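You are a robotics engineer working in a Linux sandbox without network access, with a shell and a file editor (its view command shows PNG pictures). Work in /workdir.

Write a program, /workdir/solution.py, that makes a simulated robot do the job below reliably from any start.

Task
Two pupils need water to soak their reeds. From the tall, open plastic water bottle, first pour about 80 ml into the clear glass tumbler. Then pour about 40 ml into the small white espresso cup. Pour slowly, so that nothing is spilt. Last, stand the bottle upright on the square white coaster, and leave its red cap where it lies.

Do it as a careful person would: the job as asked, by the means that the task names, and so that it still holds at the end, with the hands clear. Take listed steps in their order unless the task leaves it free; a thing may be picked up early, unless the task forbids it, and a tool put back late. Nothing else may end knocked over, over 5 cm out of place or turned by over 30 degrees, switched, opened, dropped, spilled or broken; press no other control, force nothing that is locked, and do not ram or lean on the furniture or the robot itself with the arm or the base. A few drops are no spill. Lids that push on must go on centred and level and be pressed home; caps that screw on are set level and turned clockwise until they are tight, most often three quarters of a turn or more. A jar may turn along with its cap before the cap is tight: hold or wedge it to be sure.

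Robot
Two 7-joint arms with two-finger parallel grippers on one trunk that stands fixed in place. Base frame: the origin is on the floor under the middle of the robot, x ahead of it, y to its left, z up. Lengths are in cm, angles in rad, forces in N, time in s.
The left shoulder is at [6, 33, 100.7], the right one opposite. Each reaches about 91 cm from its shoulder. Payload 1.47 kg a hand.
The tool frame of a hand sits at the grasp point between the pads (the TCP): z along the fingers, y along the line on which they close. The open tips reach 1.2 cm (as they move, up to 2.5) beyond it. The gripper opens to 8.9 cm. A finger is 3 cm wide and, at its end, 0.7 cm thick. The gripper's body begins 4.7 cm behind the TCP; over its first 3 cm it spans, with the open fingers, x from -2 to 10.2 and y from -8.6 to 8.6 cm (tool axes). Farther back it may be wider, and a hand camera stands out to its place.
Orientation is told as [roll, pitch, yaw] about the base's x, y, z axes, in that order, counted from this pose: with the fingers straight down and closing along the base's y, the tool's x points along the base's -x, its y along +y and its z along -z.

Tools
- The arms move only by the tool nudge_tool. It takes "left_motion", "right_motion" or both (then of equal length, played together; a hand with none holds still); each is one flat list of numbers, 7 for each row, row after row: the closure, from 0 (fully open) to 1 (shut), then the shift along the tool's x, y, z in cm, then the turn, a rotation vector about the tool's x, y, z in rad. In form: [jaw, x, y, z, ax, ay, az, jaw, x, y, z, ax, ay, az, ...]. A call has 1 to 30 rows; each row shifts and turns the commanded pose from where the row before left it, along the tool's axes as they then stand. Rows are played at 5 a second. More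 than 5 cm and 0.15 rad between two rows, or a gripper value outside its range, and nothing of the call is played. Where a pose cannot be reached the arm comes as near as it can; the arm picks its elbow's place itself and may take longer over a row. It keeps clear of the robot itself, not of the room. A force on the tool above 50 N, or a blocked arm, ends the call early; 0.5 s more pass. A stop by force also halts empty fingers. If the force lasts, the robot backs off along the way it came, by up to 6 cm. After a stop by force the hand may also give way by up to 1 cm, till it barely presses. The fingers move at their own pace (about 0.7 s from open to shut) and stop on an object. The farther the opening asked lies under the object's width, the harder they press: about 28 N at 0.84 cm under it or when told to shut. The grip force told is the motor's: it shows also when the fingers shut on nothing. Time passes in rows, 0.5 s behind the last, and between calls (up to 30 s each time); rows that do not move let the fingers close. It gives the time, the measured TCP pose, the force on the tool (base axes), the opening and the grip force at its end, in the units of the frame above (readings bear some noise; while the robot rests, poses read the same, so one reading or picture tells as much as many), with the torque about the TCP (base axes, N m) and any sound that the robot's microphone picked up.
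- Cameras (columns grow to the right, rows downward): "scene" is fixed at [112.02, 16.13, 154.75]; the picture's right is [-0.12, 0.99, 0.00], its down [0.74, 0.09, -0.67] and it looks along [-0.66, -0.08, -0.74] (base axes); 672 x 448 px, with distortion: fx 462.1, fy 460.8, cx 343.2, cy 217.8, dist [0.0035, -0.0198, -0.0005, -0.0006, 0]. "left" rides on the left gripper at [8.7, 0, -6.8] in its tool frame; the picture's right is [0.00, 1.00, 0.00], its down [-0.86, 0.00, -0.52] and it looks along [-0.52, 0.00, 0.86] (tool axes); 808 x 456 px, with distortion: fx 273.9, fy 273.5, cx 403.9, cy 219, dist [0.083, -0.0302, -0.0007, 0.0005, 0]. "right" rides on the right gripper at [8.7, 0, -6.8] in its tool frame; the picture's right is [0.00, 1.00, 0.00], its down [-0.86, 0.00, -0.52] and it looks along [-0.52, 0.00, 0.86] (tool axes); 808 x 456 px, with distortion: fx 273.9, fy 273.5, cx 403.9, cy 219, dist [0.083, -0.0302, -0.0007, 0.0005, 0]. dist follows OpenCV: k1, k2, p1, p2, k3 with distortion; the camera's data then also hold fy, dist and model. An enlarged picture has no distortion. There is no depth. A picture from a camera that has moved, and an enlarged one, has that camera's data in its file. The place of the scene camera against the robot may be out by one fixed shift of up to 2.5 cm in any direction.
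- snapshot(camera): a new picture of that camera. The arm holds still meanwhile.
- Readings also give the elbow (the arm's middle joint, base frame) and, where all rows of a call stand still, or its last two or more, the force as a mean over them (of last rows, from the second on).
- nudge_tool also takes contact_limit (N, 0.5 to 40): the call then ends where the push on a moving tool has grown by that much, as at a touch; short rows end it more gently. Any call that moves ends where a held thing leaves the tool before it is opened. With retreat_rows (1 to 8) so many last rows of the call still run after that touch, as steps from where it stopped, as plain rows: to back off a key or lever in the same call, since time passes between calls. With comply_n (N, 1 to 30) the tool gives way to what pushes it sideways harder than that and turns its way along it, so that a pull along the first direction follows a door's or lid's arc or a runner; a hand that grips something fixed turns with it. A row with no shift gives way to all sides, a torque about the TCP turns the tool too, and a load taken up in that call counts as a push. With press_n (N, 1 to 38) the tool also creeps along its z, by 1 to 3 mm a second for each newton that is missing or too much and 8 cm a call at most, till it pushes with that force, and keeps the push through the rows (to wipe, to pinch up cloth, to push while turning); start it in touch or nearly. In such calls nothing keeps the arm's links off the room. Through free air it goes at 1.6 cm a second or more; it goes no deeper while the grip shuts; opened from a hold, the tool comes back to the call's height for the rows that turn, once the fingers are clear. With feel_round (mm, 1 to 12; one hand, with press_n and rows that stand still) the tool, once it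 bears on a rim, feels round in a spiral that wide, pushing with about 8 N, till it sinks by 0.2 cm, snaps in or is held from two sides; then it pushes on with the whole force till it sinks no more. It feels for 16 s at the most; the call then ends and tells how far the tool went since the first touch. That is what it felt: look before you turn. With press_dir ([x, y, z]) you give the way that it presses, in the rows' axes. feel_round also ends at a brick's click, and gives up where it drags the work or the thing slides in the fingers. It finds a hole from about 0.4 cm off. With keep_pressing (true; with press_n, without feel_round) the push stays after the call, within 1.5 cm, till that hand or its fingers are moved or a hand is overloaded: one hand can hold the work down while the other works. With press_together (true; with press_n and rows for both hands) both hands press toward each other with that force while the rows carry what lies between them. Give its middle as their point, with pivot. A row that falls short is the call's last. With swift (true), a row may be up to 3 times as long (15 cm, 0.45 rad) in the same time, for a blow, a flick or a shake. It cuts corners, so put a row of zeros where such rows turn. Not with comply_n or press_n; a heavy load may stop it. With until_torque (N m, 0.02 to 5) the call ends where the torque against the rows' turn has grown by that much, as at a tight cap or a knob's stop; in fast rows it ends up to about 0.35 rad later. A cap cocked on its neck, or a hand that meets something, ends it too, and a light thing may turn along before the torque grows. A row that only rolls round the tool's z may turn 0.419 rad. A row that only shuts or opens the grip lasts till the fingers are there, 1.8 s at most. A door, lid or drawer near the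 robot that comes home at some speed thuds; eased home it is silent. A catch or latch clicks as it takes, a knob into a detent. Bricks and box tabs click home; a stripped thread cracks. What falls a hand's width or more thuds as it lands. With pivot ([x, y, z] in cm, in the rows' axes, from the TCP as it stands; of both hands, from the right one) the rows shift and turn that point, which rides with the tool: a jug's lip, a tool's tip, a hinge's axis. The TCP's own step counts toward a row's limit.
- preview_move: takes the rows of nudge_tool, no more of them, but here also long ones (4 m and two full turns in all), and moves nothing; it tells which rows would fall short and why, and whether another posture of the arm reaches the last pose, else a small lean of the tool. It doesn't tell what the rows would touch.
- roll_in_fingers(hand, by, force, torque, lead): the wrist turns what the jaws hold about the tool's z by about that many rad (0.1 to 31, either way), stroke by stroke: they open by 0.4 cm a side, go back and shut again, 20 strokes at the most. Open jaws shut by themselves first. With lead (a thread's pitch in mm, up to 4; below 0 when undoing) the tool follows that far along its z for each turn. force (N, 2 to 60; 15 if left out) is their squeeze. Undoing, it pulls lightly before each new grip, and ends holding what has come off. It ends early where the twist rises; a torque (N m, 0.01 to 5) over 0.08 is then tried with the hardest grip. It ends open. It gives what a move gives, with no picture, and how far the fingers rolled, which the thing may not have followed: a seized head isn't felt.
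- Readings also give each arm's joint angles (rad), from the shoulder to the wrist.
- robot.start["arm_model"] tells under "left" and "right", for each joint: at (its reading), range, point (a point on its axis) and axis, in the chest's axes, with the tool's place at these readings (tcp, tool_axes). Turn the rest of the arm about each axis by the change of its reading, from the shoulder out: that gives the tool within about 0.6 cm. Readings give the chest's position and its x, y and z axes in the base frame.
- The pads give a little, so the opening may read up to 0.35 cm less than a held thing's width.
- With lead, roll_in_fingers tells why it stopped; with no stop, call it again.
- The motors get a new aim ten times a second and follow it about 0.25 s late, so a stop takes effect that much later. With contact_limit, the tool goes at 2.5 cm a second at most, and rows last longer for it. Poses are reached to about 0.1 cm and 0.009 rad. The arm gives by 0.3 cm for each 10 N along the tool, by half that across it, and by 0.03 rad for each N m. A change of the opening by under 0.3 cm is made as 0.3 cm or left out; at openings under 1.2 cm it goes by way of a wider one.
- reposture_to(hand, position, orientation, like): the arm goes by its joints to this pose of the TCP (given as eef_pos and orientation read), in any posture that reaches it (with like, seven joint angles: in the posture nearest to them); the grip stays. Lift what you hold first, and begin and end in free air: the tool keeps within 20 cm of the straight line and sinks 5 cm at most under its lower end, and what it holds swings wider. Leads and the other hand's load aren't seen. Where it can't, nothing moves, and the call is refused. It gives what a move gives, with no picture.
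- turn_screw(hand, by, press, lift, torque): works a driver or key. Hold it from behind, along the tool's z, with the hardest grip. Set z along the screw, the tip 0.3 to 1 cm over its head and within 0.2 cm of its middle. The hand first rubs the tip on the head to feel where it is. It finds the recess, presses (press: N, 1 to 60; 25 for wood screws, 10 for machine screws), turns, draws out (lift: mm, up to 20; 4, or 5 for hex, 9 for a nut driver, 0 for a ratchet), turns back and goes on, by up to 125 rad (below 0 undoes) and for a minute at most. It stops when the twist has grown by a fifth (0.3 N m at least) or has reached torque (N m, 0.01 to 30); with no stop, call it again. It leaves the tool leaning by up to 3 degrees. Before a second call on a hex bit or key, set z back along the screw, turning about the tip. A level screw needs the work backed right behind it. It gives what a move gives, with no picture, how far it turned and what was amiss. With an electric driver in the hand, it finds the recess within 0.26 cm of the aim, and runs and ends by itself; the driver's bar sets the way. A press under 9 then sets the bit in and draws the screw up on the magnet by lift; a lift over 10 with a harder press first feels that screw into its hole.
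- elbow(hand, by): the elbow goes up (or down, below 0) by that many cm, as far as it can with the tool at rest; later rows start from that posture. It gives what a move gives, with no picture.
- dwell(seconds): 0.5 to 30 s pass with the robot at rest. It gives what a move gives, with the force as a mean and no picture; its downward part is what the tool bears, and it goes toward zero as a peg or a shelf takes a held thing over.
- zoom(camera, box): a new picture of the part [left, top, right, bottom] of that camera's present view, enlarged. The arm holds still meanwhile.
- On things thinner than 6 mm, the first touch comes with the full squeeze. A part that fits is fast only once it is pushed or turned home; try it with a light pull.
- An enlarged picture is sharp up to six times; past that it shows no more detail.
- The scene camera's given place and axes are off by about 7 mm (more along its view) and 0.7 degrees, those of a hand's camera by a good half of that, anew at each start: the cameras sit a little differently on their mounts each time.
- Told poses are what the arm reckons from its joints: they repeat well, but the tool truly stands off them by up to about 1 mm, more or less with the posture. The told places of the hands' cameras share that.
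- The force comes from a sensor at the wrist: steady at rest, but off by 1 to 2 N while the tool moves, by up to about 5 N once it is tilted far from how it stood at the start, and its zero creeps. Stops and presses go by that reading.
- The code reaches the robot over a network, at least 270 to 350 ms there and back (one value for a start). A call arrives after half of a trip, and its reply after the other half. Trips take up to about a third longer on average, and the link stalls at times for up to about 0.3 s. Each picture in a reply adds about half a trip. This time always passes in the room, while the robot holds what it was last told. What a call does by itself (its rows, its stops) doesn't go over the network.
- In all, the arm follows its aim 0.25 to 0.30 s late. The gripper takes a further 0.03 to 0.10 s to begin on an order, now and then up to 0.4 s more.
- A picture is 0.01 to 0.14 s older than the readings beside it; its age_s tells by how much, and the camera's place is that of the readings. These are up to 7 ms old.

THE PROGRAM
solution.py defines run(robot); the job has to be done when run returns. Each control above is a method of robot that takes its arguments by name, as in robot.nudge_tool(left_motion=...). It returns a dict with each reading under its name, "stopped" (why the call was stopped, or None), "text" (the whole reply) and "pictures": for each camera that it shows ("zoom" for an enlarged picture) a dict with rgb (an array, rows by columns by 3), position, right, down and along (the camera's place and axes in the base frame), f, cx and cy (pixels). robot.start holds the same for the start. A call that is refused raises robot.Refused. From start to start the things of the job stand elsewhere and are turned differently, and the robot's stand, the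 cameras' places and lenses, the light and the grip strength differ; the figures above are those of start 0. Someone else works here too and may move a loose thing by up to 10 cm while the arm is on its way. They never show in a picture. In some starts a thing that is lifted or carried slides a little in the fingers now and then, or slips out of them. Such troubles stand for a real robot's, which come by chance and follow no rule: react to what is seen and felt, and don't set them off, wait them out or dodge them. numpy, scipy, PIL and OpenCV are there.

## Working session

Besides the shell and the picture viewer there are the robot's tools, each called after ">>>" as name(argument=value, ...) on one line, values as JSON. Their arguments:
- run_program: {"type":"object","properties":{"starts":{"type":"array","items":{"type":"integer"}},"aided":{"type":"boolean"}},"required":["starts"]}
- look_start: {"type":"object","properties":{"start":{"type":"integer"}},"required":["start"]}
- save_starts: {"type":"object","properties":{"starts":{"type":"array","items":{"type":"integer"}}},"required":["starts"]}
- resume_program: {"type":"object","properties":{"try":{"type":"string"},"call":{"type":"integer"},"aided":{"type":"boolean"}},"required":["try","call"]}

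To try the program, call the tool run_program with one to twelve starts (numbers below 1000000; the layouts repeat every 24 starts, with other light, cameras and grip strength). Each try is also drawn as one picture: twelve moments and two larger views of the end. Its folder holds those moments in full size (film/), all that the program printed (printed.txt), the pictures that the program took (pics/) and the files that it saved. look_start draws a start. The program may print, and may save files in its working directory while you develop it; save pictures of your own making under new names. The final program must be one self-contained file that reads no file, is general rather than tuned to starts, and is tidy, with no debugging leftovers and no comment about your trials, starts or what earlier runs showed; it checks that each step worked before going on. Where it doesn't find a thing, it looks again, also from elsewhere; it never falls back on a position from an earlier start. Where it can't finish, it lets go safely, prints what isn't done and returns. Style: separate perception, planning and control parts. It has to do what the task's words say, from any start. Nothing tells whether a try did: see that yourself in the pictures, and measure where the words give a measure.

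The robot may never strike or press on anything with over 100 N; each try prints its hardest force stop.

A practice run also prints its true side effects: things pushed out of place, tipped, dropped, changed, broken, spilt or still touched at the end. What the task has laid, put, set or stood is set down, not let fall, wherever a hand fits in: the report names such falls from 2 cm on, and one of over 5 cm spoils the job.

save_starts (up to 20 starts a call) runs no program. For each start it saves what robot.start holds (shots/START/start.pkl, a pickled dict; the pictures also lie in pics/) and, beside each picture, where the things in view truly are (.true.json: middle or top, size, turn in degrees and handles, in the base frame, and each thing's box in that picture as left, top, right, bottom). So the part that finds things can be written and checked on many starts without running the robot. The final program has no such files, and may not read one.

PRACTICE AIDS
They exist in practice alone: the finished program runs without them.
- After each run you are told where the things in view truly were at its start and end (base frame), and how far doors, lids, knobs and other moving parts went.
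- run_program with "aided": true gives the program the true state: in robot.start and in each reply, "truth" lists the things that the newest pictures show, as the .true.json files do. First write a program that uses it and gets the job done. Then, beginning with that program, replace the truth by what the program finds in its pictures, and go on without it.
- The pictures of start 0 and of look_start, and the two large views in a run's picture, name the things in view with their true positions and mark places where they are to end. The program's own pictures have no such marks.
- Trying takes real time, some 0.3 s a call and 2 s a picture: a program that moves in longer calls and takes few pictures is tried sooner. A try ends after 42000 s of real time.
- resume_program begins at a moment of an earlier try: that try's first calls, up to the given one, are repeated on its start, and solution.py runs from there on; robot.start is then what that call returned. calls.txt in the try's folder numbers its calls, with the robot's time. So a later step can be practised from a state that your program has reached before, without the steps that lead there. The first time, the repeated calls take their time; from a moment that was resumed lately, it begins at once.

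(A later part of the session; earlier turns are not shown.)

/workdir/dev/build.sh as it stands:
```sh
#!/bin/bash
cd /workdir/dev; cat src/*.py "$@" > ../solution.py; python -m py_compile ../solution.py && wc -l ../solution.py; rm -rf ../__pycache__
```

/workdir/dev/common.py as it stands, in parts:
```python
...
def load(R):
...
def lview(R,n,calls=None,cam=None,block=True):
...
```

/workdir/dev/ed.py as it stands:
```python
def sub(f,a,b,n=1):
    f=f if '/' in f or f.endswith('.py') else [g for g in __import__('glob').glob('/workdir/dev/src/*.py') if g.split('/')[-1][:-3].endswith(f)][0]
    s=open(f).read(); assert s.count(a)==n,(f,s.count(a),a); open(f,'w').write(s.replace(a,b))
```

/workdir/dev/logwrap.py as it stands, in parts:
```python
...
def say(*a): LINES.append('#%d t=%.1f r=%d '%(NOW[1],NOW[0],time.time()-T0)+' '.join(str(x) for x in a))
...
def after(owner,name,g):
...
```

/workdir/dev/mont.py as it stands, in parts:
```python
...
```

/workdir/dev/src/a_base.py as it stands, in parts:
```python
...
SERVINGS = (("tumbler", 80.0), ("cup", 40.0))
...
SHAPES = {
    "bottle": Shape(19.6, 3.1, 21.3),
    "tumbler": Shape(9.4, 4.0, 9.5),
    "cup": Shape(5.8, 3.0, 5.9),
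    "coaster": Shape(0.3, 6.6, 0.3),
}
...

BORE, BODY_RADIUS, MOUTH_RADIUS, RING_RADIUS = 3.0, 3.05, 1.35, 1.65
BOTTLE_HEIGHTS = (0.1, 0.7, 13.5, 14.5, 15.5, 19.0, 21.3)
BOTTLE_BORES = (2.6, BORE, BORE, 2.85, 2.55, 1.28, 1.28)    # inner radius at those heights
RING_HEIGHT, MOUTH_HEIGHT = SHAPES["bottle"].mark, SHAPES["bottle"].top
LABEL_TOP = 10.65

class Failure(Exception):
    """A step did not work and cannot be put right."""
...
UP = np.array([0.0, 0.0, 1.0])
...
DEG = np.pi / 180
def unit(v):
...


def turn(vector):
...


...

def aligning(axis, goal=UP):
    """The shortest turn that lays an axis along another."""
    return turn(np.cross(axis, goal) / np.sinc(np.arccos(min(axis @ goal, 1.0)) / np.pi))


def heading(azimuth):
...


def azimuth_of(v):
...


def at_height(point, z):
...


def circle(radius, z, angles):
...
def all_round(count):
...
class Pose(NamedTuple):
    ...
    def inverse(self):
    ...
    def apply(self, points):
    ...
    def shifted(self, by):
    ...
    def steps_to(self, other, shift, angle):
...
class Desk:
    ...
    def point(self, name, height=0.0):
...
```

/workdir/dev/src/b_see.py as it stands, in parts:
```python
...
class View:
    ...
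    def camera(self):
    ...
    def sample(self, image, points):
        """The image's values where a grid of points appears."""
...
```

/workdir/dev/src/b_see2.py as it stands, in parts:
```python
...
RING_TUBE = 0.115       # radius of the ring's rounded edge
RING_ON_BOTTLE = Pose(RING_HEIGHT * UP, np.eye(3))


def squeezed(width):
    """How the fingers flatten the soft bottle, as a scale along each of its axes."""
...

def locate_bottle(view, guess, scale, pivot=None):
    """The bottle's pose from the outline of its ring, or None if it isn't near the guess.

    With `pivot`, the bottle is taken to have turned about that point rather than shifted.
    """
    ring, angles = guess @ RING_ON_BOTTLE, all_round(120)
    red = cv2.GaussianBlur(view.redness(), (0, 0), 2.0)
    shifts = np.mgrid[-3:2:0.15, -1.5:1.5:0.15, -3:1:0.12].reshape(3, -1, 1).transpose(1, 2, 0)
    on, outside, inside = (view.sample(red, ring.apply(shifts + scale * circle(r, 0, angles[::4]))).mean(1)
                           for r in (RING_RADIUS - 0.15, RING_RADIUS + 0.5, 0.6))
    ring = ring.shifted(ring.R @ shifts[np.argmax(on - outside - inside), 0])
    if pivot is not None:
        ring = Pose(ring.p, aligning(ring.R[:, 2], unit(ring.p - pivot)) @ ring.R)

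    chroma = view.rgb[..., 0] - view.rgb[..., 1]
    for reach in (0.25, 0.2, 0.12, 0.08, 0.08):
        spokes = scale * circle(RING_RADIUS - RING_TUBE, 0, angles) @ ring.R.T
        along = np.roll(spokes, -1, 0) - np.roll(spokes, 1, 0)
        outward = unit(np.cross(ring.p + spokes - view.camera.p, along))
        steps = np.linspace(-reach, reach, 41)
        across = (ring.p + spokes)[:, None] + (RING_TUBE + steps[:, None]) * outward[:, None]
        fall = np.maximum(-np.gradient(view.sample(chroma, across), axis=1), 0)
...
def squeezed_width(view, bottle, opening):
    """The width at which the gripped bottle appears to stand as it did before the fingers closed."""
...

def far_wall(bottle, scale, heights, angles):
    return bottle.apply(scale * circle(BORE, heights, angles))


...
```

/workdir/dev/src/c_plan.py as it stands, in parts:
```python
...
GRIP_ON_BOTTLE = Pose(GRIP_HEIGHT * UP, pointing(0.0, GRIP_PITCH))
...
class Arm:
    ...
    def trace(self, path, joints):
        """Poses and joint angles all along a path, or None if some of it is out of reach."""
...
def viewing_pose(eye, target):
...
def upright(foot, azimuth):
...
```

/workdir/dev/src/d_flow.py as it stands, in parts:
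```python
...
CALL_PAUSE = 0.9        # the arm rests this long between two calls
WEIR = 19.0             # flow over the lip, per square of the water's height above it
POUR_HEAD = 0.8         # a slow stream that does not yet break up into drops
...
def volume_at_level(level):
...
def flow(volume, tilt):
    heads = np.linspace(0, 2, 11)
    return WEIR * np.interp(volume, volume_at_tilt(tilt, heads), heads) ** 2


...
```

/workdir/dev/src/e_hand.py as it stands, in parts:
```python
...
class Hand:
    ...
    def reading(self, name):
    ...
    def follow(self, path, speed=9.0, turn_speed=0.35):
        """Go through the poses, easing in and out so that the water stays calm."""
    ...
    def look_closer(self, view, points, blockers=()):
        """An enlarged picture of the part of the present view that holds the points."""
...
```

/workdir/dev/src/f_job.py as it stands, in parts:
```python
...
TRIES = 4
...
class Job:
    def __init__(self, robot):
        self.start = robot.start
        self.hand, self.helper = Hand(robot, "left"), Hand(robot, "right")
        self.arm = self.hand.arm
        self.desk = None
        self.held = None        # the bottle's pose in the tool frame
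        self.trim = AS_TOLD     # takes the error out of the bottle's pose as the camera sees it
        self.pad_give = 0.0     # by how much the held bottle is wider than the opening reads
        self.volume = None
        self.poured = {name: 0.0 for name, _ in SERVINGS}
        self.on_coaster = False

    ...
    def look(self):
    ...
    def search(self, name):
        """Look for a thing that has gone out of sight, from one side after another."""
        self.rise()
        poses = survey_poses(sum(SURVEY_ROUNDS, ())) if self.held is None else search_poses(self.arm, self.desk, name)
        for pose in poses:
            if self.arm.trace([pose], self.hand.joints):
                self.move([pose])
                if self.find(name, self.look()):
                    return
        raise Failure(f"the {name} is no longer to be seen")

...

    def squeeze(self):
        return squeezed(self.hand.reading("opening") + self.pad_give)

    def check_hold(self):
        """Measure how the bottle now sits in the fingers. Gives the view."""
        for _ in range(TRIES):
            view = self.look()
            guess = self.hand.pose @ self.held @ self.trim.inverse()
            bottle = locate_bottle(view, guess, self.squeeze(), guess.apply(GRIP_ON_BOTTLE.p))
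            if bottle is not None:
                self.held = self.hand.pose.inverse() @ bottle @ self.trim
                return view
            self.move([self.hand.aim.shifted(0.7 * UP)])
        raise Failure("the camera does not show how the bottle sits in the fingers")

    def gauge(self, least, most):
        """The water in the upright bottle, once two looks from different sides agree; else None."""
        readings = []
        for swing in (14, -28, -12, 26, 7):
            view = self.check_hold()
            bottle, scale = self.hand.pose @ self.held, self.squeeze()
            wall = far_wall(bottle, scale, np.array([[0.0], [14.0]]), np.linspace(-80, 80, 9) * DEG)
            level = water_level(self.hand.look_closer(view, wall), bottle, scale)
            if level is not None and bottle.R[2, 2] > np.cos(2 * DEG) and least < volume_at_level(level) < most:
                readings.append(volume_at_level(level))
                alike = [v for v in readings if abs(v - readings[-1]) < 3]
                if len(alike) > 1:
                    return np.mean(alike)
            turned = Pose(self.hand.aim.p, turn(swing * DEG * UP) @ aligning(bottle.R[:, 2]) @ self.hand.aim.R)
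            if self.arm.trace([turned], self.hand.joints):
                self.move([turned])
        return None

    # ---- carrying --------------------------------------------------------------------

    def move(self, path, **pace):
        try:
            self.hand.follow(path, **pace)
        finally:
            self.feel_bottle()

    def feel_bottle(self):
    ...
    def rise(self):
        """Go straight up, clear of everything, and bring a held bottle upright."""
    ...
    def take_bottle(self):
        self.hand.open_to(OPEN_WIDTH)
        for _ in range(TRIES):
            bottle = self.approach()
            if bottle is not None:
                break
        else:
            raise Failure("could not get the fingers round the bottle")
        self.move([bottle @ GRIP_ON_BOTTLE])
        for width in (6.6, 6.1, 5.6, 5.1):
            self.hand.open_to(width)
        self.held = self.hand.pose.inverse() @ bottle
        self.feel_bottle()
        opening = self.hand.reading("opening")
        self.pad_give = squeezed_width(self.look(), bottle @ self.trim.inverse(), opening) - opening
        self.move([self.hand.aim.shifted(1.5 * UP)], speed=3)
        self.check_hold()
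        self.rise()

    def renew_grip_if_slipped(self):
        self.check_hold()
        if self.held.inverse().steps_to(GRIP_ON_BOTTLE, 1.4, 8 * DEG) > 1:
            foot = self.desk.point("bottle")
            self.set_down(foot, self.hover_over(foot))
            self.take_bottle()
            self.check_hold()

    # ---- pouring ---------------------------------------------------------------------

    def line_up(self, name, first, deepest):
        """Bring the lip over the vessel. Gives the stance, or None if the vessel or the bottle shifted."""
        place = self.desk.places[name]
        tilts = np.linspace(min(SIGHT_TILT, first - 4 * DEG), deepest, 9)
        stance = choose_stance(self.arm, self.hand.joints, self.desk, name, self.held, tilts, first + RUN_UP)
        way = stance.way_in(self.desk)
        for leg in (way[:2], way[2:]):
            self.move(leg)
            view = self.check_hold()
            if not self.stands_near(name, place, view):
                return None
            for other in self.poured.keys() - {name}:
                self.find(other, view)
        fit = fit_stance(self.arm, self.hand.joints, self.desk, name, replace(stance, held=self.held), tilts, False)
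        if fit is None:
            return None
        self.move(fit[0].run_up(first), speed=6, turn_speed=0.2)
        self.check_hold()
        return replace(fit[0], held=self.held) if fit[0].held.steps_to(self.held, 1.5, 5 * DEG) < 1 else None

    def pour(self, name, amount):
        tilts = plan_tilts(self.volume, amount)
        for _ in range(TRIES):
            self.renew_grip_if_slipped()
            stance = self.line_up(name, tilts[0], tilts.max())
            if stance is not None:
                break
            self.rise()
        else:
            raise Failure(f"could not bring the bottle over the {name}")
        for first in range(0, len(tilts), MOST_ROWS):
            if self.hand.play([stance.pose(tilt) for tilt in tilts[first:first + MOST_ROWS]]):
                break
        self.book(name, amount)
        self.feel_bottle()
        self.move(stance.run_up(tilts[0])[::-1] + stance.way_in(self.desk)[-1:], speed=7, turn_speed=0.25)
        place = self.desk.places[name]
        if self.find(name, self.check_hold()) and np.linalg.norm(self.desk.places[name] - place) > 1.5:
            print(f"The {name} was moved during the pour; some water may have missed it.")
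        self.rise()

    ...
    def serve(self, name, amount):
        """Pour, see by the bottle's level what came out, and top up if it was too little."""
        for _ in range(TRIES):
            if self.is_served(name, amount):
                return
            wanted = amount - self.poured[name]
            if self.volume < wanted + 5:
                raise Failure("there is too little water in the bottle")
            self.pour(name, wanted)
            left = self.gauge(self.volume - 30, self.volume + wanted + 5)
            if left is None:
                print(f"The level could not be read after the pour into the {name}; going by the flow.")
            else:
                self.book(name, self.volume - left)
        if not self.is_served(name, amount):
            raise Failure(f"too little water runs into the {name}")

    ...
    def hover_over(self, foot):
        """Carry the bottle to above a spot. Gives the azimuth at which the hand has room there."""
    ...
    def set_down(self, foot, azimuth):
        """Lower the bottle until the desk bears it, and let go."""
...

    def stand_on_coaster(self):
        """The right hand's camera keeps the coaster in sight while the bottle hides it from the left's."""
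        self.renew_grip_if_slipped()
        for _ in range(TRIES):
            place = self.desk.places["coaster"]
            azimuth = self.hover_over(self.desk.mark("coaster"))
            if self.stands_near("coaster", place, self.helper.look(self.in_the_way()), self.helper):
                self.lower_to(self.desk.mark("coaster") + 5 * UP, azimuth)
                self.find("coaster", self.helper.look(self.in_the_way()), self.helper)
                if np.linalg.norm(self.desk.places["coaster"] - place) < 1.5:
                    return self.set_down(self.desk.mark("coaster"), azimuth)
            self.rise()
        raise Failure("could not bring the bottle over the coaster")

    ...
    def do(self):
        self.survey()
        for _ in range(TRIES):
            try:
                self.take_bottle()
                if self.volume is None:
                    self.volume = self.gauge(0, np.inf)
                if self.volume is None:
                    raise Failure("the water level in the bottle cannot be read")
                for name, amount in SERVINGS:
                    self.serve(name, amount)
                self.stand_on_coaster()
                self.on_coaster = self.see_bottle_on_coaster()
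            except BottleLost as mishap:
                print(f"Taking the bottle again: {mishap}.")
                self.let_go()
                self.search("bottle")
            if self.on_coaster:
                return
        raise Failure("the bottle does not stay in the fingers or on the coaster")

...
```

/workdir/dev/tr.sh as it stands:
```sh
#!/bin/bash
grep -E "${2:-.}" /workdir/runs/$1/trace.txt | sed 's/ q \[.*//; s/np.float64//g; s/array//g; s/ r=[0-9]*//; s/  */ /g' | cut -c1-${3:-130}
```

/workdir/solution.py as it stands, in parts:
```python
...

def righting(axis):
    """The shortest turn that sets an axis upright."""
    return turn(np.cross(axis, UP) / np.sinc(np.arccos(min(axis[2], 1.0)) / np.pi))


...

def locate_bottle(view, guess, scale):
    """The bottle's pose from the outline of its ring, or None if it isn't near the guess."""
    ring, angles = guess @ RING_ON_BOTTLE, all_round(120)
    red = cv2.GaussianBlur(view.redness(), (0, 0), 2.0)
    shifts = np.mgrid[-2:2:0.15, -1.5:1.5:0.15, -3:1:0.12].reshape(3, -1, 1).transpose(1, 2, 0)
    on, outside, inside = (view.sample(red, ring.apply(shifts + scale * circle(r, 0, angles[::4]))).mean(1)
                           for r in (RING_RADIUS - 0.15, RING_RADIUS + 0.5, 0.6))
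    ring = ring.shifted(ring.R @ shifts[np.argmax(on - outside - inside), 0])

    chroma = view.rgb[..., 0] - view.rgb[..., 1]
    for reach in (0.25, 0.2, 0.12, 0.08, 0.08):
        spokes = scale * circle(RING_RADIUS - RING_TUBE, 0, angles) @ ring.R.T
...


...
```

View /workdir/dev/m1.png

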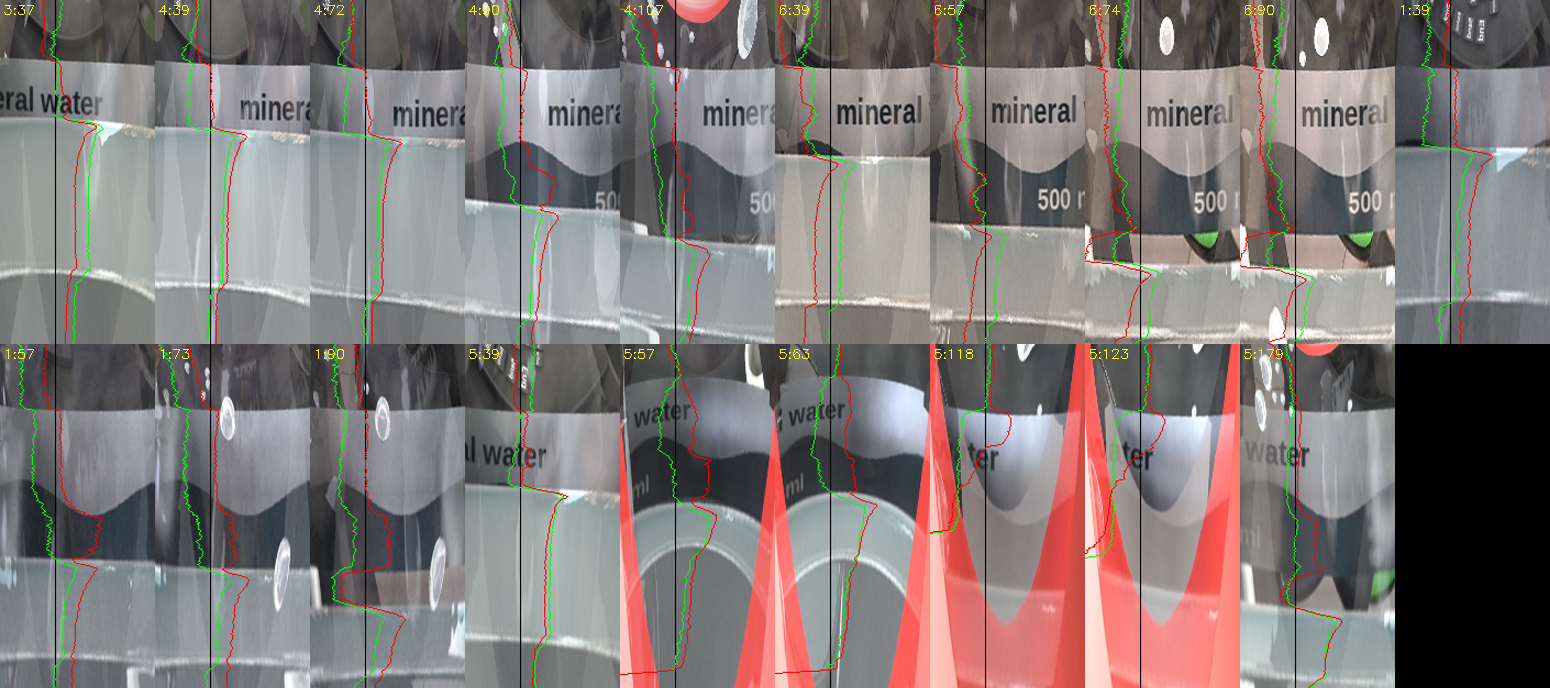

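```bash
cd /workdir/dev; python - <<'E'
from ed import sub
sub('base','''def aligning(axis, goal=UP):
    """The shortest turn that lays an axis along another."""
    return turn(np.cross(axis, goal) / np.sinc(np.arccos(min(axis @ goal, 1.0)) / np.pi))
''','''def righting(axis):
    """The shortest turn that sets an axis upright."""
    return turn(np.cross(axis, UP) / np.sinc(np.arccos(min(axis[2], 1.0)) / np.pi))
''')
sub('job','aligning(','righting(',2)
sub('see2','''def locate_bottle(view, guess, scale, pivot=None):
    """The bottle's pose from the outline of its ring, or None if it isn't near the guess.

    With `pivot`, the bottle is taken to have turned about that point rather than shifted.
    """
''','''def locate_bottle(view, guess, scale):
    """The bottle's pose from the outline of its ring, or None if it isn't near the guess."""
''')
sub('see2','''    if pivot is not None:
        ring = Pose(ring.p, aligning(ring.R[:, 2], unit(ring.p - pivot)) @ ring.R)
''','')
sub('job','locate_bottle(view, guess, self.squeeze(), guess.apply(GRIP_ON_BOTTLE.p))','locate_bottle(view, guess, self.scale)')
sub('base','''BORE, BODY_RADIUS, MOUTH_RADIUS, RING_RADIUS = 3.0, 3.05, 1.35, 1.65''','''BODY_RADIUS, MOUTH_RADIUS, RING_RADIUS = 3.05, 1.35, 1.65''')
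sub('base','''(2.6, BORE, BORE, 2.85, 2.55, 1.28, 1.28) ''','''(2.65, BODY_RADIUS, BODY_RADIUS, 2.9, 2.6, 1.28, 1.28) ''')
s=open('src/b_see2.py').read(); s=s[:s.index('def far_wall')]+'''def far_wall(bottle, scale, heights):
    return bottle.apply(scale * circle(BODY_RADIUS, heights, FAR_SIDE))


def wall_lines(view, bottle, scale):
    """The heights of the edges that run all across the bottle's far wall."""
    step = 0.02
    heights = np.arange(0.5, SHOULDER, step)[:, None]
    image = np.log(cv2.GaussianBlur(view.rgb, (0, 0), 1.0) + 20)
    unbroken = brighter_below = 0
    for slant in np.arange(-0.45, 0.46, 0.05):
        wall = view.sample(image, far_wall(bottle, scale, heights + slant * np.sin(FAR_SIDE)))
        slope = ndimage.gaussian_filter(wall, (2, 1, 0), order=(1, 0, 0)) / step
        edge = np.linalg.norm(slope, axis=-1)
        edge = np.maximum(edge - ndimage.percentile_filter(edge, 40, (41, 1)), 0)
        edge /= edge + 0.5
        unbroken = np.maximum(unbroken, np.sort(edge, axis=1)[:, 15:90].mean(1))
        brighter_below = np.maximum(brighter_below, (edge ** 3 * (slope.sum(-1) < 0)).mean(1))
    is_line = (unbroken == ndimage.maximum_filter1d(unbroken, 25)) & (unbroken > 0.35)
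    return [heights[k + brighter_below[k:k + 21].argmax(), 0] for k in np.flatnonzero(is_line[10:-10])]


def tint_step(view, bottle, scale, height):
    """How much greener the far wall is just under a height than just over it."""
    offsets = np.linspace(0.15, 0.6, 10)[:, None]
    under, over = (np.log(view.sample(view.rgb, far_wall(bottle, scale, height + way * offsets)) + 20)
                   for way in (-1, 1))
    return np.median((under - over).mean(0) @ [-0.5, 1, -0.5])


def water_level(view, bottle, scale):
    """The water's depth in the upright bottle, or None.

    The water's edge is told from others by its tint; the label's top edge serves as a gauge mark.
    """
    lines = wall_lines(view, bottle, scale)
    tint, level = max(((tint_step(view, bottle, scale, height), height) for height in lines), default=(0, 0))
    if not WATER_TINT[0] < tint < WATER_TINT[1] or bottle.R[2, 2] < np.cos(2 * DEG):
        return None
    mark = min(lines, key=lambda height: abs(height - LABEL_TOP))
    if mark > level and abs(mark - LABEL_TOP) < 0.5:
        eye_height = bottle.inverse().apply(view.camera.p)[2]
        level -= (mark - LABEL_TOP) * (eye_height - level) / (eye_height - mark)
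    elif level < LABEL_TOP - 1:
        return None
    return level + 0.8 * BODY_RADIUS * bottle.R[2, 0]


'''
open('src/b_see2.py','w').write(s)
sub('see2','''RING_ON_BOTTLE = Pose(RING_HEIGHT * UP, np.eye(3))
''','''RING_ON_BOTTLE = Pose(RING_HEIGHT * UP, np.eye(3))
FAR_SIDE = np.linspace(-70, 70, 141) * DEG
WATER_TINT = (0.013, 0.08)
''')
sub('base','LABEL_TOP = 10.65','LABEL_TOP, SHOULDER = 10.65, 13.5')
sub('flow','''WEIR = 19.0             # flow over the lip, per square of the water's height above it''','''WEIR = 23.5             # flow over the lip, per cube of the water's height above it''')
sub('flow','heads), heads) ** 2','heads), heads) ** 3')
sub('job','''        self.pad_give = 0.0     # by how much the held bottle is wider than the opening reads
''','''        self.scale = None       # how the fingers flatten the bottle
''')
sub('job','''    def squeeze(self):
        return squeezed(self.hand.reading("opening") + self.pad_give)

''','')
sub('job','''        opening = self.hand.reading("opening")
        self.pad_give = squeezed_width(self.look(), bottle @ self.trim.inverse(), opening) - opening
''','''        self.scale = squeezed(squeezed_width(self.look(), bottle @ self.trim.inverse(), self.hand.reading("opening")))
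''')
s=open('src/f_job.py').read(); a=s.index('    def gauge'); b=s.index('    # ---- carrying')
s=s[:a]+s[b:]
s=s.replace('''    def line_up(self''','''    def gauge(self):
        """The water in the bottle, once two looks against different backgrounds agree; else None."""
        readings = []
        for swing in (14, -28, -12, 26, 14, -21):
            view = self.ensure_good_hold()
            bottle = self.hand.pose @ self.held
            wall = far_wall(bottle, self.scale, np.array([[0.0], [SHOULDER + 0.5]]))
            level = water_level(self.hand.look_closer(view, wall), bottle, self.scale)
            if level is not None:
                readings.append(volume_at_level(level))
                alike = [volume for volume in readings if abs(volume - readings[-1]) < 3]
                if len(alike) > 1:
                    return np.mean(alike)
            aim = self.hand.aim
            inward = 0.0 if level is not None else at_height(self.desk.point("bottle") - aim.p, 0) / 2
            other = Pose(aim.p + inward, turn(swing * DEG * UP) @ righting(bottle.R[:, 2]) @ aim.R)
            if self.arm.trace([other], self.hand.joints):
                self.move([other])
        return None

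    def line_up(self''')
open('src/f_job.py','w').write(s)
sub('job','''    def renew_grip_if_slipped(self):
        self.check_hold()
        if self.held.inverse().steps_to(GRIP_ON_BOTTLE, 1.4, 8 * DEG) > 1:
            foot = self.desk.point("bottle")
            self.set_down(foot, self.hover_over(foot))
            self.take_bottle()
            self.check_hold()
''','''    def ensure_good_hold(self):
        """Take the bottle anew if it has slid or turned too far in the fingers. Gives the last view."""
        view = self.check_hold()
        for _ in range(TRIES):
            if self.held.inverse().steps_to(GRIP_ON_BOTTLE, 1.3, 6 * DEG) < 1:
                break
            self.put_back()
            self.take_bottle()
            view = self.check_hold()
        return view
''')
sub('job','''            self.renew_grip_if_slipped()
            stance''','''            stance''')
sub('job','''                break
            self.rise()
        else:
            raise Failure(f"could not bring''','''                break
            self.rise()
            self.ensure_good_hold()
        else:
            raise Failure(f"could not bring''')
sub('job','''        self.renew_grip_if_slipped()
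''','')
sub('job','self.gauge(self.volume - 30, self.volume + wanted + 5)','self.gauge()')
sub('job','self.gauge(0, np.inf)','self.gauge()')
sub('job','''    def stand_on_coaster(self''','''    def put_back(self):
        foot = self.desk.point("bottle")
        self.set_down(foot, self.hover_over(foot))

    def stand_on_coaster(self''')
sub('job','''            foot = self.desk.point("bottle")
            self.set_down(foot, self.hover_over(foot))

    def report''','''            self.put_back()

    def report''')
E
cat > t22.py <<'E'
from common import *
for R in sys.argv[1:]:
    calls,L=load(R)
    for n,c in enumerate(calls):
        if c[0]=='zoom' and 'gauge' in c[2].get('where',[]):
            v,e=lview(R,n,calls,block=False); b=Pose(*e['tool'])@Pose(*e['held']); sc=squeezed(5.59)
            lv=water_level(v,b,sc); print(R[4:],n,lv and round(lv,2),' '.join('%.2f:%d'%(h,1000*tint_step(v,b,sc,h)) for h in wall_lines(v,b,sc)))
E
python t22.py 006_start3 008_start4 009_start6 009_start1 009_start5
```

```text
start3 37 8.58 2.94:-10 8.62:28 9.28:0 10.68:1
start3 40 8.58 2.96:-8 8.64:31 9.24:0 10.70:9
start4 72 8.25 2.00:-10 7.96:39 10.42:11
start4 75 8.24 2.16:-10 8.06:37 10.50:9
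start4 90 5.7 1.34:-9 5.40:22 10.44:5
start4 93 None 0.86:-11 5.18:25 10.40:6
start4 107 4.46 0.90:-5 4.14:22 10.44:9
start4 110 4.46 4.14:22 10.44:9
start6 39 7.49 1.88:-7 7.22:33 10.44:15
start6 42 7.48 2.00:-6 7.28:31 10.50:6
start6 57 4.92 1.26:-5 4.66:15 8.94:0 10.48:4
start6 60 4.92 1.32:-6 4.72:14 8.98:0 10.52:12
start6 74 3.68 3.30:35 4.38:-7 8.28:-2 10.42:0
start6 77 3.71 1.00:-7 3.40:35 4.50:-8 10.46:1
start6 90 3.55 0.86:-7 3.12:38 4.40:-5 10.40:0
start6 93 3.57 0.98:-7 3.26:36 4.50:-8 10.46:0
start1 39 7.8 2.00:-12 7.54:39 10.44:3
start1 42 7.79 1.98:-8 7.56:43 10.46:2
start1 57 5.26 1.38:-6 5.06:19 10.52:8
start1 60 5.28 1.44:-6 5.14:17 10.56:15
start1 73 4.93 1.16:-10 4.72:20 10.52:12
start1 76 4.95 1.22:-7 4.82:19 10.56:9
start1 90 3.57 0.76:-14 3.36:39 4.62:-16 10.52:7 13.08:8
start1 93 3.6 0.84:-16 3.50:43 4.70:-16 10.58:5
start5 39 7.9 2.06:-10 7.64:39 10.44:-11
start5 42 7.9 1.94:-9 7.60:40 10.42:-8
start5 57 None 7.02:23 9.06:6 11.66:-1
start5 60 None 7.40:25 9.06:5 11.66:-19
start5 63 None 7.38:26 8.66:2 11.68:-9
start5 115 None 10.38:-19
start5 118 4.42 4.02:18 10.38:-19
start5 120 4.41 3.98:18 10.36:-19
start5 123 4.39 3.96:16 10.36:-23
start5 126 4.41 4.04:22 10.40:-24
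start5 179 3.49 3.26:34 10.50:0
start5 182 3.46 3.18:32 4.36:-4 10.48:0
```

```bash
cd /workdir/dev; python - <<'E'
from ed import sub
s=open('src/b_see2.py').read(); a=s.index('def tint_step'); b=s.index('    mark = min(lines')
s=s[:a]+'''def is_water_line(view, bottle, scale, height):
    """The water is a little greener than the label, and most so just under its surface."""
    def tint(middle):
        wall = view.sample(view.rgb, far_wall(bottle, scale, middle + np.linspace(-0.2, 0.2, 9)[:, None]))
        return np.median(np.log(wall + 20).mean(0) @ [-0.5, 1, -0.5])
    under = tint(height - 0.35)
    return 0.007 < under - tint(height + 0.35) and 0 < under - tint(1.0) < 0.06


def water_level(view, bottle, scale):
    """The water's depth in the upright bottle, or None. The label's top edge serves as a gauge mark."""
    lines = wall_lines(view, bottle, scale)
    level = min((height for height in lines if is_water_line(view, bottle, scale, height)), default=None)
    if level is None or bottle.R[2, 2] < np.cos(2 * DEG):
        return None
'''+s[b:]
open('src/b_see2.py','w').write(s.replace('WATER_TINT = (0.013, 0.08)\n',''))
E
cat > t22.py <<'E'
from common import *
for R in sys.argv[1:]:
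    calls,L=load(R)
    for n,c in enumerate(calls):
        if c[0]=='zoom' and 'gauge' in c[2].get('where',[]):
            v,e=lview(R,n,calls,block=False); b=Pose(*e['tool'])@Pose(*e['held']); sc=squeezed(5.59)
            t=lambda m:1000*np.median(np.log(v.sample(v.rgb,far_wall(b,sc,m+np.linspace(-.2,.2,9)[:,None]))+20).mean(0)@[-.5,1,-.5])
            lv=water_level(v,b,sc); print(R[9:],n,lv and round(lv,2),' '.join('%.1f:%d,%d'%(h,t(h-.35)-t(h+.35),t(h-.35)-t(1)) for h in wall_lines(v,b,sc) if t(h-.35)>t(h+.35)))
E
python t22.py 006_start3 008_start4 009_start6 009_start1 009_start5 | paste - - 
```

```text
3 37 8.58 8.6:33,20 9.3:3,-13 10.7:5,-15	3 40 8.58 8.6:34,21 10.7:8,-12
4 72 8.25 8.0:38,21 10.4:10,-13	4 75 8.24 8.1:37,20 10.5:9,-14
4 90 5.7 5.4:23,14 10.4:5,-16	4 93 None 5.2:25,11 10.4:6,-24
4 107 4.46 4.1:22,1 10.4:8,-30	4 110 4.46 4.1:22,4 10.4:7,-26
6 39 7.49 7.2:32,19 10.4:10,-14	6 42 7.48 7.3:32,18 10.5:6,-13
6 57 4.92 4.7:14,9 8.9:2,-20 10.5:4,-21	6 60 4.92 4.7:13,10 9.0:4,-15 10.5:11,-19
6 74 3.68 3.3:37,5 10.4:1,-25	6 77 3.71 3.4:35,5 10.5:3,-22
6 90 3.55 3.1:39,4 10.4:1,-24	6 93 3.57 3.3:36,3 10.5:3,-22
1 39 7.8 7.5:41,26 10.4:3,-8	1 42 7.79 7.6:44,24 10.5:6,-9
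1 57 5.26 5.1:22,15 10.5:11,-19	1 60 5.28 5.1:17,14 10.6:12,-19
1 73 4.93 4.7:19,12 10.5:10,-21	1 76 4.95 4.8:21,11 10.6:8,-20
1 90 3.57 3.4:38,1 10.5:6,-25 13.1:4,-36	1 93 3.6 3.5:41,9 10.6:9,-18
5 39 7.9 7.6:46,22	5 42 7.9 7.6:40,18
5 57 None 7.0:24,32 9.1:6,0	5 60 None 7.4:31,46
5 63 None 7.4:28,24 8.7:4,-7	5 115 None 
5 118 None 4.0:62,-10	5 120 None 4.0:39,-18
5 123 None 	5 126 None 4.0:86,-7
5 179 None 3.3:32,-1	5 182 3.46 3.2:33,0 10.5:0,-29
```

```bash
cd /workdir/dev; nproc; python - <<'E'
from ed import sub
sub('see2','and 0 < under - tint(1.0) < 0.06','and -0.004 < under - tint(1.0) < 0.06')
E
cat > verify.py <<'E'
def _verify(r,j):
    if j.desk is None or j.held is not None: return
    for name,_ in SERVINGS:
        P=j.desk.point(name,3); az=azimuth_of(P-j.arm.shoulder)
        for back,up,sw in ((25,31,0.4),(25,31,0.0),(20,33,0.2)):
            pose=viewing_pose(P-back*heading(az-sw)+up*UP,P)
            if j.arm.trace([pose],j.hand.joints):
                j.hand.follow([Pose(at_height(j.hand.aim.p,105),j.hand.aim.R),Pose(at_height(pose.p,max(pose.p[2],103)),pose.R)],15,0.45); v=j.look()
                j.hand.look_closer(v,j.desk.point(name)+circle(SHAPES[name].radius-1,np.array([[0],[SHAPES[name].top]]),all_round(12))); say('VERIFY',name)
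                j.hand.look_closer(v,j.desk.point(name)+circle(15,0,all_round(12))); say('DROPS',name)
                break
after(Job,'report',_verify)
E
./build.sh logwrap.py verify.py
```

```text
2
1425 ../solution.py
```

>>> run_program(starts=[7,8,9,10,11,0], aided=true)

```text
start 7: the program ran to its end; ended at 242 s after 100 calls; force stops 0; side effects: none; picture: runs/010_start7/film.png
truly, at the start (base frame, cm): water bottle middle [79.8, -1.5, 85.6], turned -27.0 degrees; tumbler middle [85.0, 9.3, 79.9], turned -34.0 degrees; espresso cup middle [87.7, 26.1, 78.1], turned -92.0 degrees; coaster middle [57.3, -2.8, 75.1], turned 57.0 degrees; cork phone stand middle [64.3, -12.7, 81.6], turned 60.0 degrees
truly, at the end (base frame, cm): water bottle middle [57.2, -3.0, 85.9], turned -37.0 degrees; tumbler middle [85.0, 9.3, 79.9], turned -34.0 degrees; espresso cup middle [87.7, 26.1, 78.1], turned -92.0 degrees; coaster middle [57.3, -2.8, 75.1], turned 57.0 degrees; glasses case middle [66.1, 7.4, 76.8], turned 53.0 degrees; mouse mat middle [87.7, 15.5, 75.1], turned 45.0 degrees
truly, parts that move: black laptop end key slides from 0 (shut) to 2 (open) mm: -0 at the start, -0 to -0 on the way, -0 at the end; black laptop send key slides from 0 (shut) to 2 (open) mm: -0 at the start, -0 to -0 on the way, -0 at the end; black laptop backup key slides from 0 (shut) to 2 (open) mm: -0 at the start, -0 to -0 on the way, -0 at the end; black laptop print key slides from 0 (shut) to 2 (open) mm: -0 at the start, -0 to -0 on the way, -0 at the end; black laptop right key slides from 0 (shut) to 2 (open) mm: -0 at the start, -0 to -0 on the way, -0 at the end; black laptop power button slides from 0 (shut) to 2 (open) mm: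 -0 at the start, -0 to -0 on the way, -0 at the end; black laptop down key slides from 0 (shut) to 2 (open) mm: -0 at the start, -0 to -0 on the way, -0 at the end; gaming chair left armrest slides from 0 (shut) to 70 (open) mm: -0 at the start, -0 to -0 on the way, -0 at the end
Done: 80 ml into the tumbler (80 ml poured).
Done: 40 ml into the cup (40 ml poured).
Done: the bottle stood on the coaster.
real 2604 sim 240.2

start 8: the program ran to its end; ended at 239 s after 99 calls; force stops 0; side effects: none; picture: runs/010_start8/film.png
truly, at the start (base frame, cm): water bottle middle [68.8, -2.8, 85.6], turned -127.0 degrees; tumbler middle [79.9, 10.3, 79.9], turned -29.0 degrees; espresso cup middle [83.0, 24.1, 78.1], turned -164.0 degrees; coaster middle [53.7, 0.7, 75.1], turned 57.0 degrees
truly, at the end (base frame, cm): water bottle middle [53.9, 0.7, 85.9], turned -91.0 degrees; tumbler middle [79.9, 10.3, 79.9], turned -29.0 degrees; espresso cup middle [83.0, 24.1, 78.1], turned -164.0 degrees; coaster middle [53.7, 0.7, 75.1], turned 57.0 degrees; glasses case middle [62.6, 10.9, 76.8], turned 53.0 degrees; mouse mat middle [84.1, 19.1, 75.1], turned 45.0 degrees
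truly, parts that move: black laptop power button slides from 0 (shut) to 2 (open) mm: -0 at the start, -0 to -0 on the way, -0 at the end; black laptop print key slides from 0 (shut) to 2 (open) mm: -0 at the start, -0 to -0 on the way, -0 at the end; black laptop backup key slides from 0 (shut) to 2 (open) mm: -0 at the start, -0 to -0 on the way, -0 at the end; black laptop send key slides from 0 (shut) to 2 (open) mm: -0 at the start, -0 to -0 on the way, -0 at the end; black laptop end key slides from 0 (shut) to 2 (open) mm: -0 at the start, -0 to -0 on the way, -0 at the end; black laptop delete key slides from 0 (shut) to 2 (open) mm: -0 at the start, -0 to -0 on the way, -0 at the end; black laptop right key slides from 0 (shut) to 2 (open) mm: -0 at the start, -0 to -0 on the way, -0 at the end; black laptop down key slides from 0 (shut) to 2 (open) mm: -0 at the start, -0 to -0 on the way, -0 at the end
Done: 80 ml into the tumbler (86 ml poured).
Done: 40 ml into the cup (41 ml poured).
Done: the bottle stood on the coaster.
real 1504 sim 237.1

start 9: the program ran to its end; ended at 236 s after 99 calls; force stops 0; side effects: none; picture: runs/010_start9/film.png
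truly, at the start (base frame, cm): water bottle middle [68.9, -8.5, 85.6], turned 116.0 degrees; tumbler middle [88.5, 9.2, 79.9], turned -161.0 degrees; espresso cup middle [86.8, 22.5, 78.1], turned 39.0 degrees; coaster middle [53.7, -6.4, 75.1], turned 57.0 degrees; cork phone stand middle [60.8, -16.3, 81.6], turned 60.0 degrees
truly, at the end (base frame, cm): water bottle middle [53.9, -6.5, 85.9], turned 125.0 degrees; tumbler middle [88.5, 9.2, 79.9], turned -161.0 degrees; espresso cup middle [86.8, 22.5, 78.1], turned 39.0 degrees; coaster middle [53.7, -6.4, 75.1], turned 57.0 degrees; mouse mat middle [84.1, 12.0, 75.1], turned 45.0 degrees; glasses case middle [62.6, 3.9, 76.8], turned 53.0 degrees
truly, parts that move: black laptop end key slides from 0 (shut) to 2 (open) mm: -0 at the start, -0 to -0 on the way, -0 at the end; black laptop send key slides from 0 (shut) to 2 (open) mm: -0 at the start, -0 to -0 on the way, -0 at the end; black laptop backup key slides from 0 (shut) to 2 (open) mm: -0 at the start, -0 to -0 on the way, -0 at the end; black laptop right key slides from 0 (shut) to 2 (open) mm: -0 at the start, -0 to -0 on the way, -0 at the end; black laptop print key slides from 0 (shut) to 2 (open) mm: -0 at the start, -0 to -0 on the way, -0 at the end; black laptop power button slides from 0 (shut) to 2 (open) mm: -0 at the start, -0 to -0 on the way, -0 at the end; black laptop down key slides from 0 (shut) to 2 (open) mm: -0 at the start, -0 to -0 on the way, -0 at the end; gaming chair left armrest slides from 0 (shut) to 70 (open) mm: -0 at the start, -0 to -0 on the way, -0 at the end
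Done: 80 ml into the tumbler (85 ml poured).
Done: 40 ml into the cup (36 ml poured).
Done: the bottle stood on the coaster.
real 1367 sim 234.3

start 10: the program ran to its end; ended at 355 s after 151 calls; force stops 0; side effects: none; picture: runs/010_start10/film.png
truly, at the start (base frame, cm): water bottle middle [63.6, -4.1, 85.6], turned 7.0 degrees; tumbler middle [78.4, 8.7, 79.9], turned -41.0 degrees; espresso cup middle [86.5, 20.4, 78.1], turned -118.0 degrees; coaster middle [50.2, -2.8, 75.1], turned 57.0 degrees; cork phone stand middle [57.3, -12.7, 81.6], turned 60.0 degrees; glasses case middle [59.0, 7.4, 76.8], turned 53.0 degrees
truly, at the end (base frame, cm): water bottle middle [49.9, -2.9, 85.9], turned 34.0 degrees; tumbler middle [78.4, 8.7, 79.9], turned -41.0 degrees; espresso cup middle [86.5, 20.4, 78.1], turned -118.0 degrees; coaster middle [50.2, -2.8, 75.1], turned 57.0 degrees; mouse mat middle [80.6, 15.5, 75.1], turned 45.0 degrees; glasses case middle [59.0, 7.4, 76.8], turned 53.0 degrees
truly, parts that move: black laptop print key slides from 0 (shut) to 2 (open) mm: -0 at the start, -0 to -0 on the way, -0 at the end; black laptop backup key slides from 0 (shut) to 2 (open) mm: -0 at the start, -0 to -0 on the way, -0 at the end; black laptop power button slides from 0 (shut) to 2 (open) mm: -0 at the start, -0 to -0 on the way, -0 at the end; black laptop send key slides from 0 (shut) to 2 (open) mm: -0 at the start, -0 to -0 on the way, -0 at the end; black laptop end key slides from 0 (shut) to 2 (open) mm: -0 at the start, -0 to -0 on the way, -0 at the end; black laptop right key slides from 0 (shut) to 2 (open) mm: -0 at the start, -0 to -0 on the way, -0 at the end; black laptop delete key slides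 from 0 (shut) to 2 (open) mm: -0 at the start, -0 to -0 on the way, -0 at the end; black laptop down key slides from 0 (shut) to 2 (open) mm: -0 at the start, -0 to -0 on the way, -0 at the end
Done: 80 ml into the tumbler (80 ml poured).
Done: 40 ml into the cup (39 ml poured).
Done: the bottle stood on the coaster.
real 1771 sim 353.4

start 11: the program ran to its end; ended at 172 s after 73 calls; force stops 0; side effects: none; picture: runs/010_start11/film.png
truly, at the start (base frame, cm): water bottle middle [69.1, 2.9, 85.6], turned -123.0 degrees; tumbler middle [87.8, 20.8, 79.9], turned 57.0 degrees; espresso cup middle [75.7, 13.1, 78.1], turned -146.0 degrees; coaster middle [47.2, -3.7, 75.1], turned 131.0 degrees; cork phone stand middle [57.3, -12.7, 81.6], turned 60.0 degrees; glasses case middle [59.0, 7.4, 76.8], turned 53.0 degrees
truly, at the end (base frame, cm): water bottle middle [69.3, 1.7, 85.6], turned -130.0 degrees; tumbler middle [87.8, 20.8, 79.9], turned 57.0 degrees; espresso cup middle [75.7, 13.1, 78.1], turned -146.0 degrees; coaster middle [47.2, -3.7, 75.1], turned 131.0 degrees; glasses case middle [59.0, 7.4, 76.8], turned 53.0 degrees; mouse mat middle [80.6, 15.5, 75.1], turned 45.0 degrees
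truly, parts that move: black laptop print key slides from 0 (shut) to 2 (open) mm: -0 at the start, -0 to -0 on the way, -0 at the end; black laptop backup key slides from 0 (shut) to 2 (open) mm: -0 at the start, -0 to -0 on the way, -0 at the end; black laptop power button slides from 0 (shut) to 2 (open) mm: -0 at the start, -0 to -0 on the way, -0 at the end; black laptop send key slides from 0 (shut) to 2 (open) mm: -0 at the start, -0 to -0 on the way, -0 at the end; black laptop end key slides from 0 (shut) to 2 (open) mm: -0 at the start, -0 to -0 on the way, -0 at the end; black laptop right key slides from 0 (shut) to 2 (open) mm: -0 at the start, -0 to -0 on the way, -0 at the end; black laptop delete key slides from 0 (shut) to 2 (open) mm: -0 at the start, -0 to -0 on the way, -0 at the end; gaming chair left armrest slides from 0 (shut) to 70 (open) mm: -0 at the start, -0 to -0 on the way, -0 at the end
Cannot finish: the left arm fell short of its aim.
NOT done: 80 ml into the tumbler (0 ml poured).
NOT done: 40 ml into the cup (0 ml poured).
NOT done: the bottle stood on the coaster.
real 530 sim 169.9

start 0: the program ran to its end; ended at 240 s after 100 calls; force stops 0; side effects: none; picture: runs/010_start0/film.png
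truly, at the start (base frame, cm): water bottle middle [64.2, 3.0, 85.6], turned 117.0 degrees; tumbler middle [85.3, 23.5, 79.9], turned 139.0 degrees; espresso cup middle [68.3, 16.8, 78.1], turned 133.0 degrees; coaster middle [46.7, 0.7, 75.1], turned 57.0 degrees; cork phone stand middle [53.7, -9.2, 81.6], turned 60.0 degrees; glasses case middle [55.5, 11.0, 76.8], turned 53.0 degrees
truly, at the end (base frame, cm): water bottle middle [46.7, 0.6, 85.9], turned 122.0 degrees; tumbler middle [85.3, 23.5, 79.9], turned 139.0 degrees; espresso cup middle [68.3, 16.8, 78.1], turned 133.0 degrees; coaster middle [46.7, 0.7, 75.1], turned 57.0 degrees; glasses case middle [55.5, 11.0, 76.8], turned 53.0 degrees; mouse mat middle [77.1, 19.1, 75.1], turned 45.0 degrees
truly, parts that move: black laptop print key slides from 0 (shut) to 2 (open) mm: -0 at the start, -0 to -0 on the way, -0 at the end; black laptop backup key slides from 0 (shut) to 2 (open) mm: -0 at the start, -0 to -0 on the way, -0 at the end; black laptop power button slides from 0 (shut) to 2 (open) mm: -0 at the start, -0 to -0 on the way, -0 at the end; black laptop send key slides from 0 (shut) to 2 (open) mm: -0 at the start, -0 to -0 on the way, -0 at the end; black laptop end key slides from 0 (shut) to 2 (open) mm: -0 at the start, -0 to -0 on the way, -0 at the end; black laptop right key slides from 0 (shut) to 2 (open) mm: -0 at the start, -0 to -0 on the way, -0 at the end; black laptop lid turns from 0 (shut) to 130 (open) degrees: 101 at the start, 101 to 101 on the way, 101 at the end; black laptop delete key slides from 0 (shut) to 2 (open) mm: -0 at the start, -0 to -0 on the way, -0 at the end
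Done: 80 ml into the tumbler (83 ml poured).
Done: 40 ml into the cup (39 ml poured).
Done: the bottle stood on the coaster.
real 1388 sim 238.6
```

```bash
cd /workdir/dev; grep -vE "ring|lines|confirm|spot" ../runs/010_start11/trace.txt | sed 's/np.float64//g; s/array//g; s/ r=[0-9]*//; s/  */ /g' | cut -c1-220; python - <<'E'
from common import *
calls,L=load('010_start11')
for n in range(40,52):
    e=calls[n][2]
    if 'left_eef_pos' in e: print(n,calls[n][0],e['where'][-2:],e['left_eef_pos'],e['left_joint angles'],e['left_elbow'],e['left_contact_force'],[l for l in e['text'].splitlines() if not l.startswith(('left_','right_','chest','time'))])
E
grep -h MOVED ../runs/010_*/trace.txt | cut -c1-150
```

```text
#12 t=25.3 survey z 75.10 {'bottle': ([-0.07, -0.01]), 'tumbler': ([-0.11, 0.08]), 'cup': ([-0.04, -0.05]), 'coaster': ([-0.13, 0.06])} mount [0.1 0.15 0.08] [-0.03 0.69 -0.13] [0.96 0.34 0.21] clutter 202 89.40110754811
#13 t=57.8 side -26 swing 0
#15 t=61.9 elbow [-1.1 0.14 1.61 2.67 0.14 -0.85 -0.22] [ 12.51 34.13 129.7 ] 6, 2.032, -2.991] right_elbow: [4.4, -52.2, 123.42] chest position: [0.0, -0.0, 100.7] chest axes: [[1.0, 0.0, 0.0], [0.0, 1.0, 0.0], [0.0, 0.
#34 t=84.2 width 5.6 5.6
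#36 t=91.8 hold [ 0.08 0.04 -0.08] [ 0.03 0.23 -0.02] 5.6 11.2 err [-0.25 0.14 0.04] q [-0.13 1.02 0.79 1.97 0.1 -0.99 -0.7 ]
#38 t=95.6 hold [ 0.13 -0.02 -0.08] [ 0.09 0.26 -0.02] 5.6 11.3 err [-0.12 0.09 0.06] q [-0.22 0.6 0.92 2.02 0.39 -0.72 -0.72]
#39 t=95.6 level ((9.98), (286.5))
#41 t=99.8 hold [ 0.12 0.09 -0.1 ] [ 0.07 0.29 -0.02] 5.6 10.8 err [-0.18 0.06 0.07] q [ 0.08 0.62 0.77 1.86 0.79 -0.9 -0.9 ]
#42 t=99.8 level ((9.99), (287.0))
#42 t=99.8 GAUGE 286.74647841953737
#42 t=99.8 PLAN V 286.7 want 80.0 51 max 89.18
#42 t=99.8 stance az -93 spin 50 [5.3 4.29 3.25 2.19 1.65 1.47 1.3 1.13 1.02]
#45 t=113.2 hold [ 0.07 -0. -0.02] [-0.01 0.27 -0.02] 5.6 11.1 err [-0.16 -0.02 0.16] q [-0.41 0.95 0.78 1. -0.79 0.57 -0.96]
#47 t=117.2 hold [-0.01 0.05 -0.14] [-0.67 -5.59 -0.01] 5.6 11.7 err [-0.31 -0.01 0.26] q [-0.36 1.01 0.62 1.19 -0.99 0.3 -0.69]
#49 t=121.1 hold [-0.77 0.29 -0.58] [ 2.17 -15.67 0.09] 5.63 11.3 err [-0.62 0.35 0.89] q [-0.21 1.06 0.34 1.12 -1.17 0.31 -0.5 ]
#52 t=131.7 side -26 swing 0
#54 t=137.4 hold [-0.32 0.35 -0.47] [ 2.73 -19.46 0. ] 5.56 8.9 err [-0.3 0.58 0.13] q [ 0.4 0.34 0.12 1.94 0.39 -0.18 -0.35]
#56 t=143.8 force -2.94 [69.08 2.55 88.21]
#57 t=147.8 STOPPED stopped in row 16 (left hand): the force on the tool changed by as much as was asked; the commanded pose now lies on the row's line, as far along as the tool got
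#58 t=149.6 force -2.79 [69.09 2.48 87.09]
#59 t=151.3 STOPPED stopped in row 4 (left hand): the force on the tool changed by as much as was asked; the commanded pose now lies on the row's line, as far along as the tool got
#60 t=153.1 force -0.18 [69.07 2.48 87.09]
#61 t=154.7 MOVED water bottle [69.1, 2.4, 85.8] [69.5, 2.2, 85.7] hand [69.07 2.48 87.09]
#63 t=157.2 MOVED water bottle [69.4, 2.1, 85.7] [69.3, 1.7, 85.6] hand [69.04 2.49 87.05]
#68 t=166.2 VERIFY tumbler
#69 t=166.2 DROPS tumbler
#72 t=169.9 VERIFY cup
#73 t=169.9 DROPS cup
40 nudge_tool ['gauge', 'move'] [68.88, 2.9, 103.92] [0.077, 0.625, 0.766, 1.857, 0.791, -0.899, -0.895] [25.9, 27.79, 122.21] [-0.2, 0.1, -2.8] ["left joints allow a turn about the tool's z of: [5.934, -5.585]"]
43 nudge_tool ['line_up', 'move'] [87.32, 29.09, 103.89] [-0.764, 1.316, 1.386, 1.262, -0.312, 0.298, -0.998] [30.18, 49.11, 107.2] [0.0, -0.3, -3.0] ["left joints allow a turn about the tool's z of: [2.443, -4.887]"]
44 nudge_tool ['line_up', 'move'] [89.24, 31.72, 103.89] [-0.408, 0.953, 0.784, 1.0, -0.792, 0.571, -0.965] [31.4, 39.9, 114.61] [0.2, 0.1, -2.8] ["left joints allow a turn about the tool's z of: [2.094, -4.712]"]
46 nudge_tool ['line_up', 'move'] [88.06, 28.42, 91.51] [-0.365, 1.014, 0.618, 1.189, -0.993, 0.302, -0.686] [32.38, 39.9, 112.62] [0.0, 0.0, -2.8] ["left joints allow a turn about the tool's z of: [2.443, -4.887]"]
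48 nudge_tool ['line_up', 'move'] [88.38, 31.76, 85.31] [-0.209, 1.058, 0.339, 1.119, -1.168, 0.311, -0.499] [33.69, 37.11, 110.79] [0.1, 0.1, -2.7] ["left joints allow a turn about the tool's z of: [2.618, -4.887]"]
50 nudge_tool ['rise', 'move'] [88.38, 31.79, 103.85] [-0.361, 0.925, 0.728, 0.963, -0.735, 0.677, -0.935] [31.3, 38.91, 115.2] [-0.1, 0.3, -3.1] ["left joints allow a turn about the tool's z of: [2.094, -4.538]"]
51 nudge_tool ['rise', 'move'] [88.1, 31.71, 103.73] [-0.377, 1.253, 1.044, 0.469, -0.127, 1.021, -1.08] [34.3, 39.39, 107.37] [0.6, -0.1, -3.0] ["left joints allow a turn about the tool's z of: [1.92, -4.189]"]
#61 t=154.7 r=501 MOVED water bottle [69.1, 2.4, 85.8] [69.5, 2.2, 85.7] hand [69.07  2.48 87.09]
#63 t=157.2 r=506 MOVED water bottle [69.4, 2.1, 85.7] [69.3, 1.7, 85.6] hand [69.04  2.49 87.05]
```

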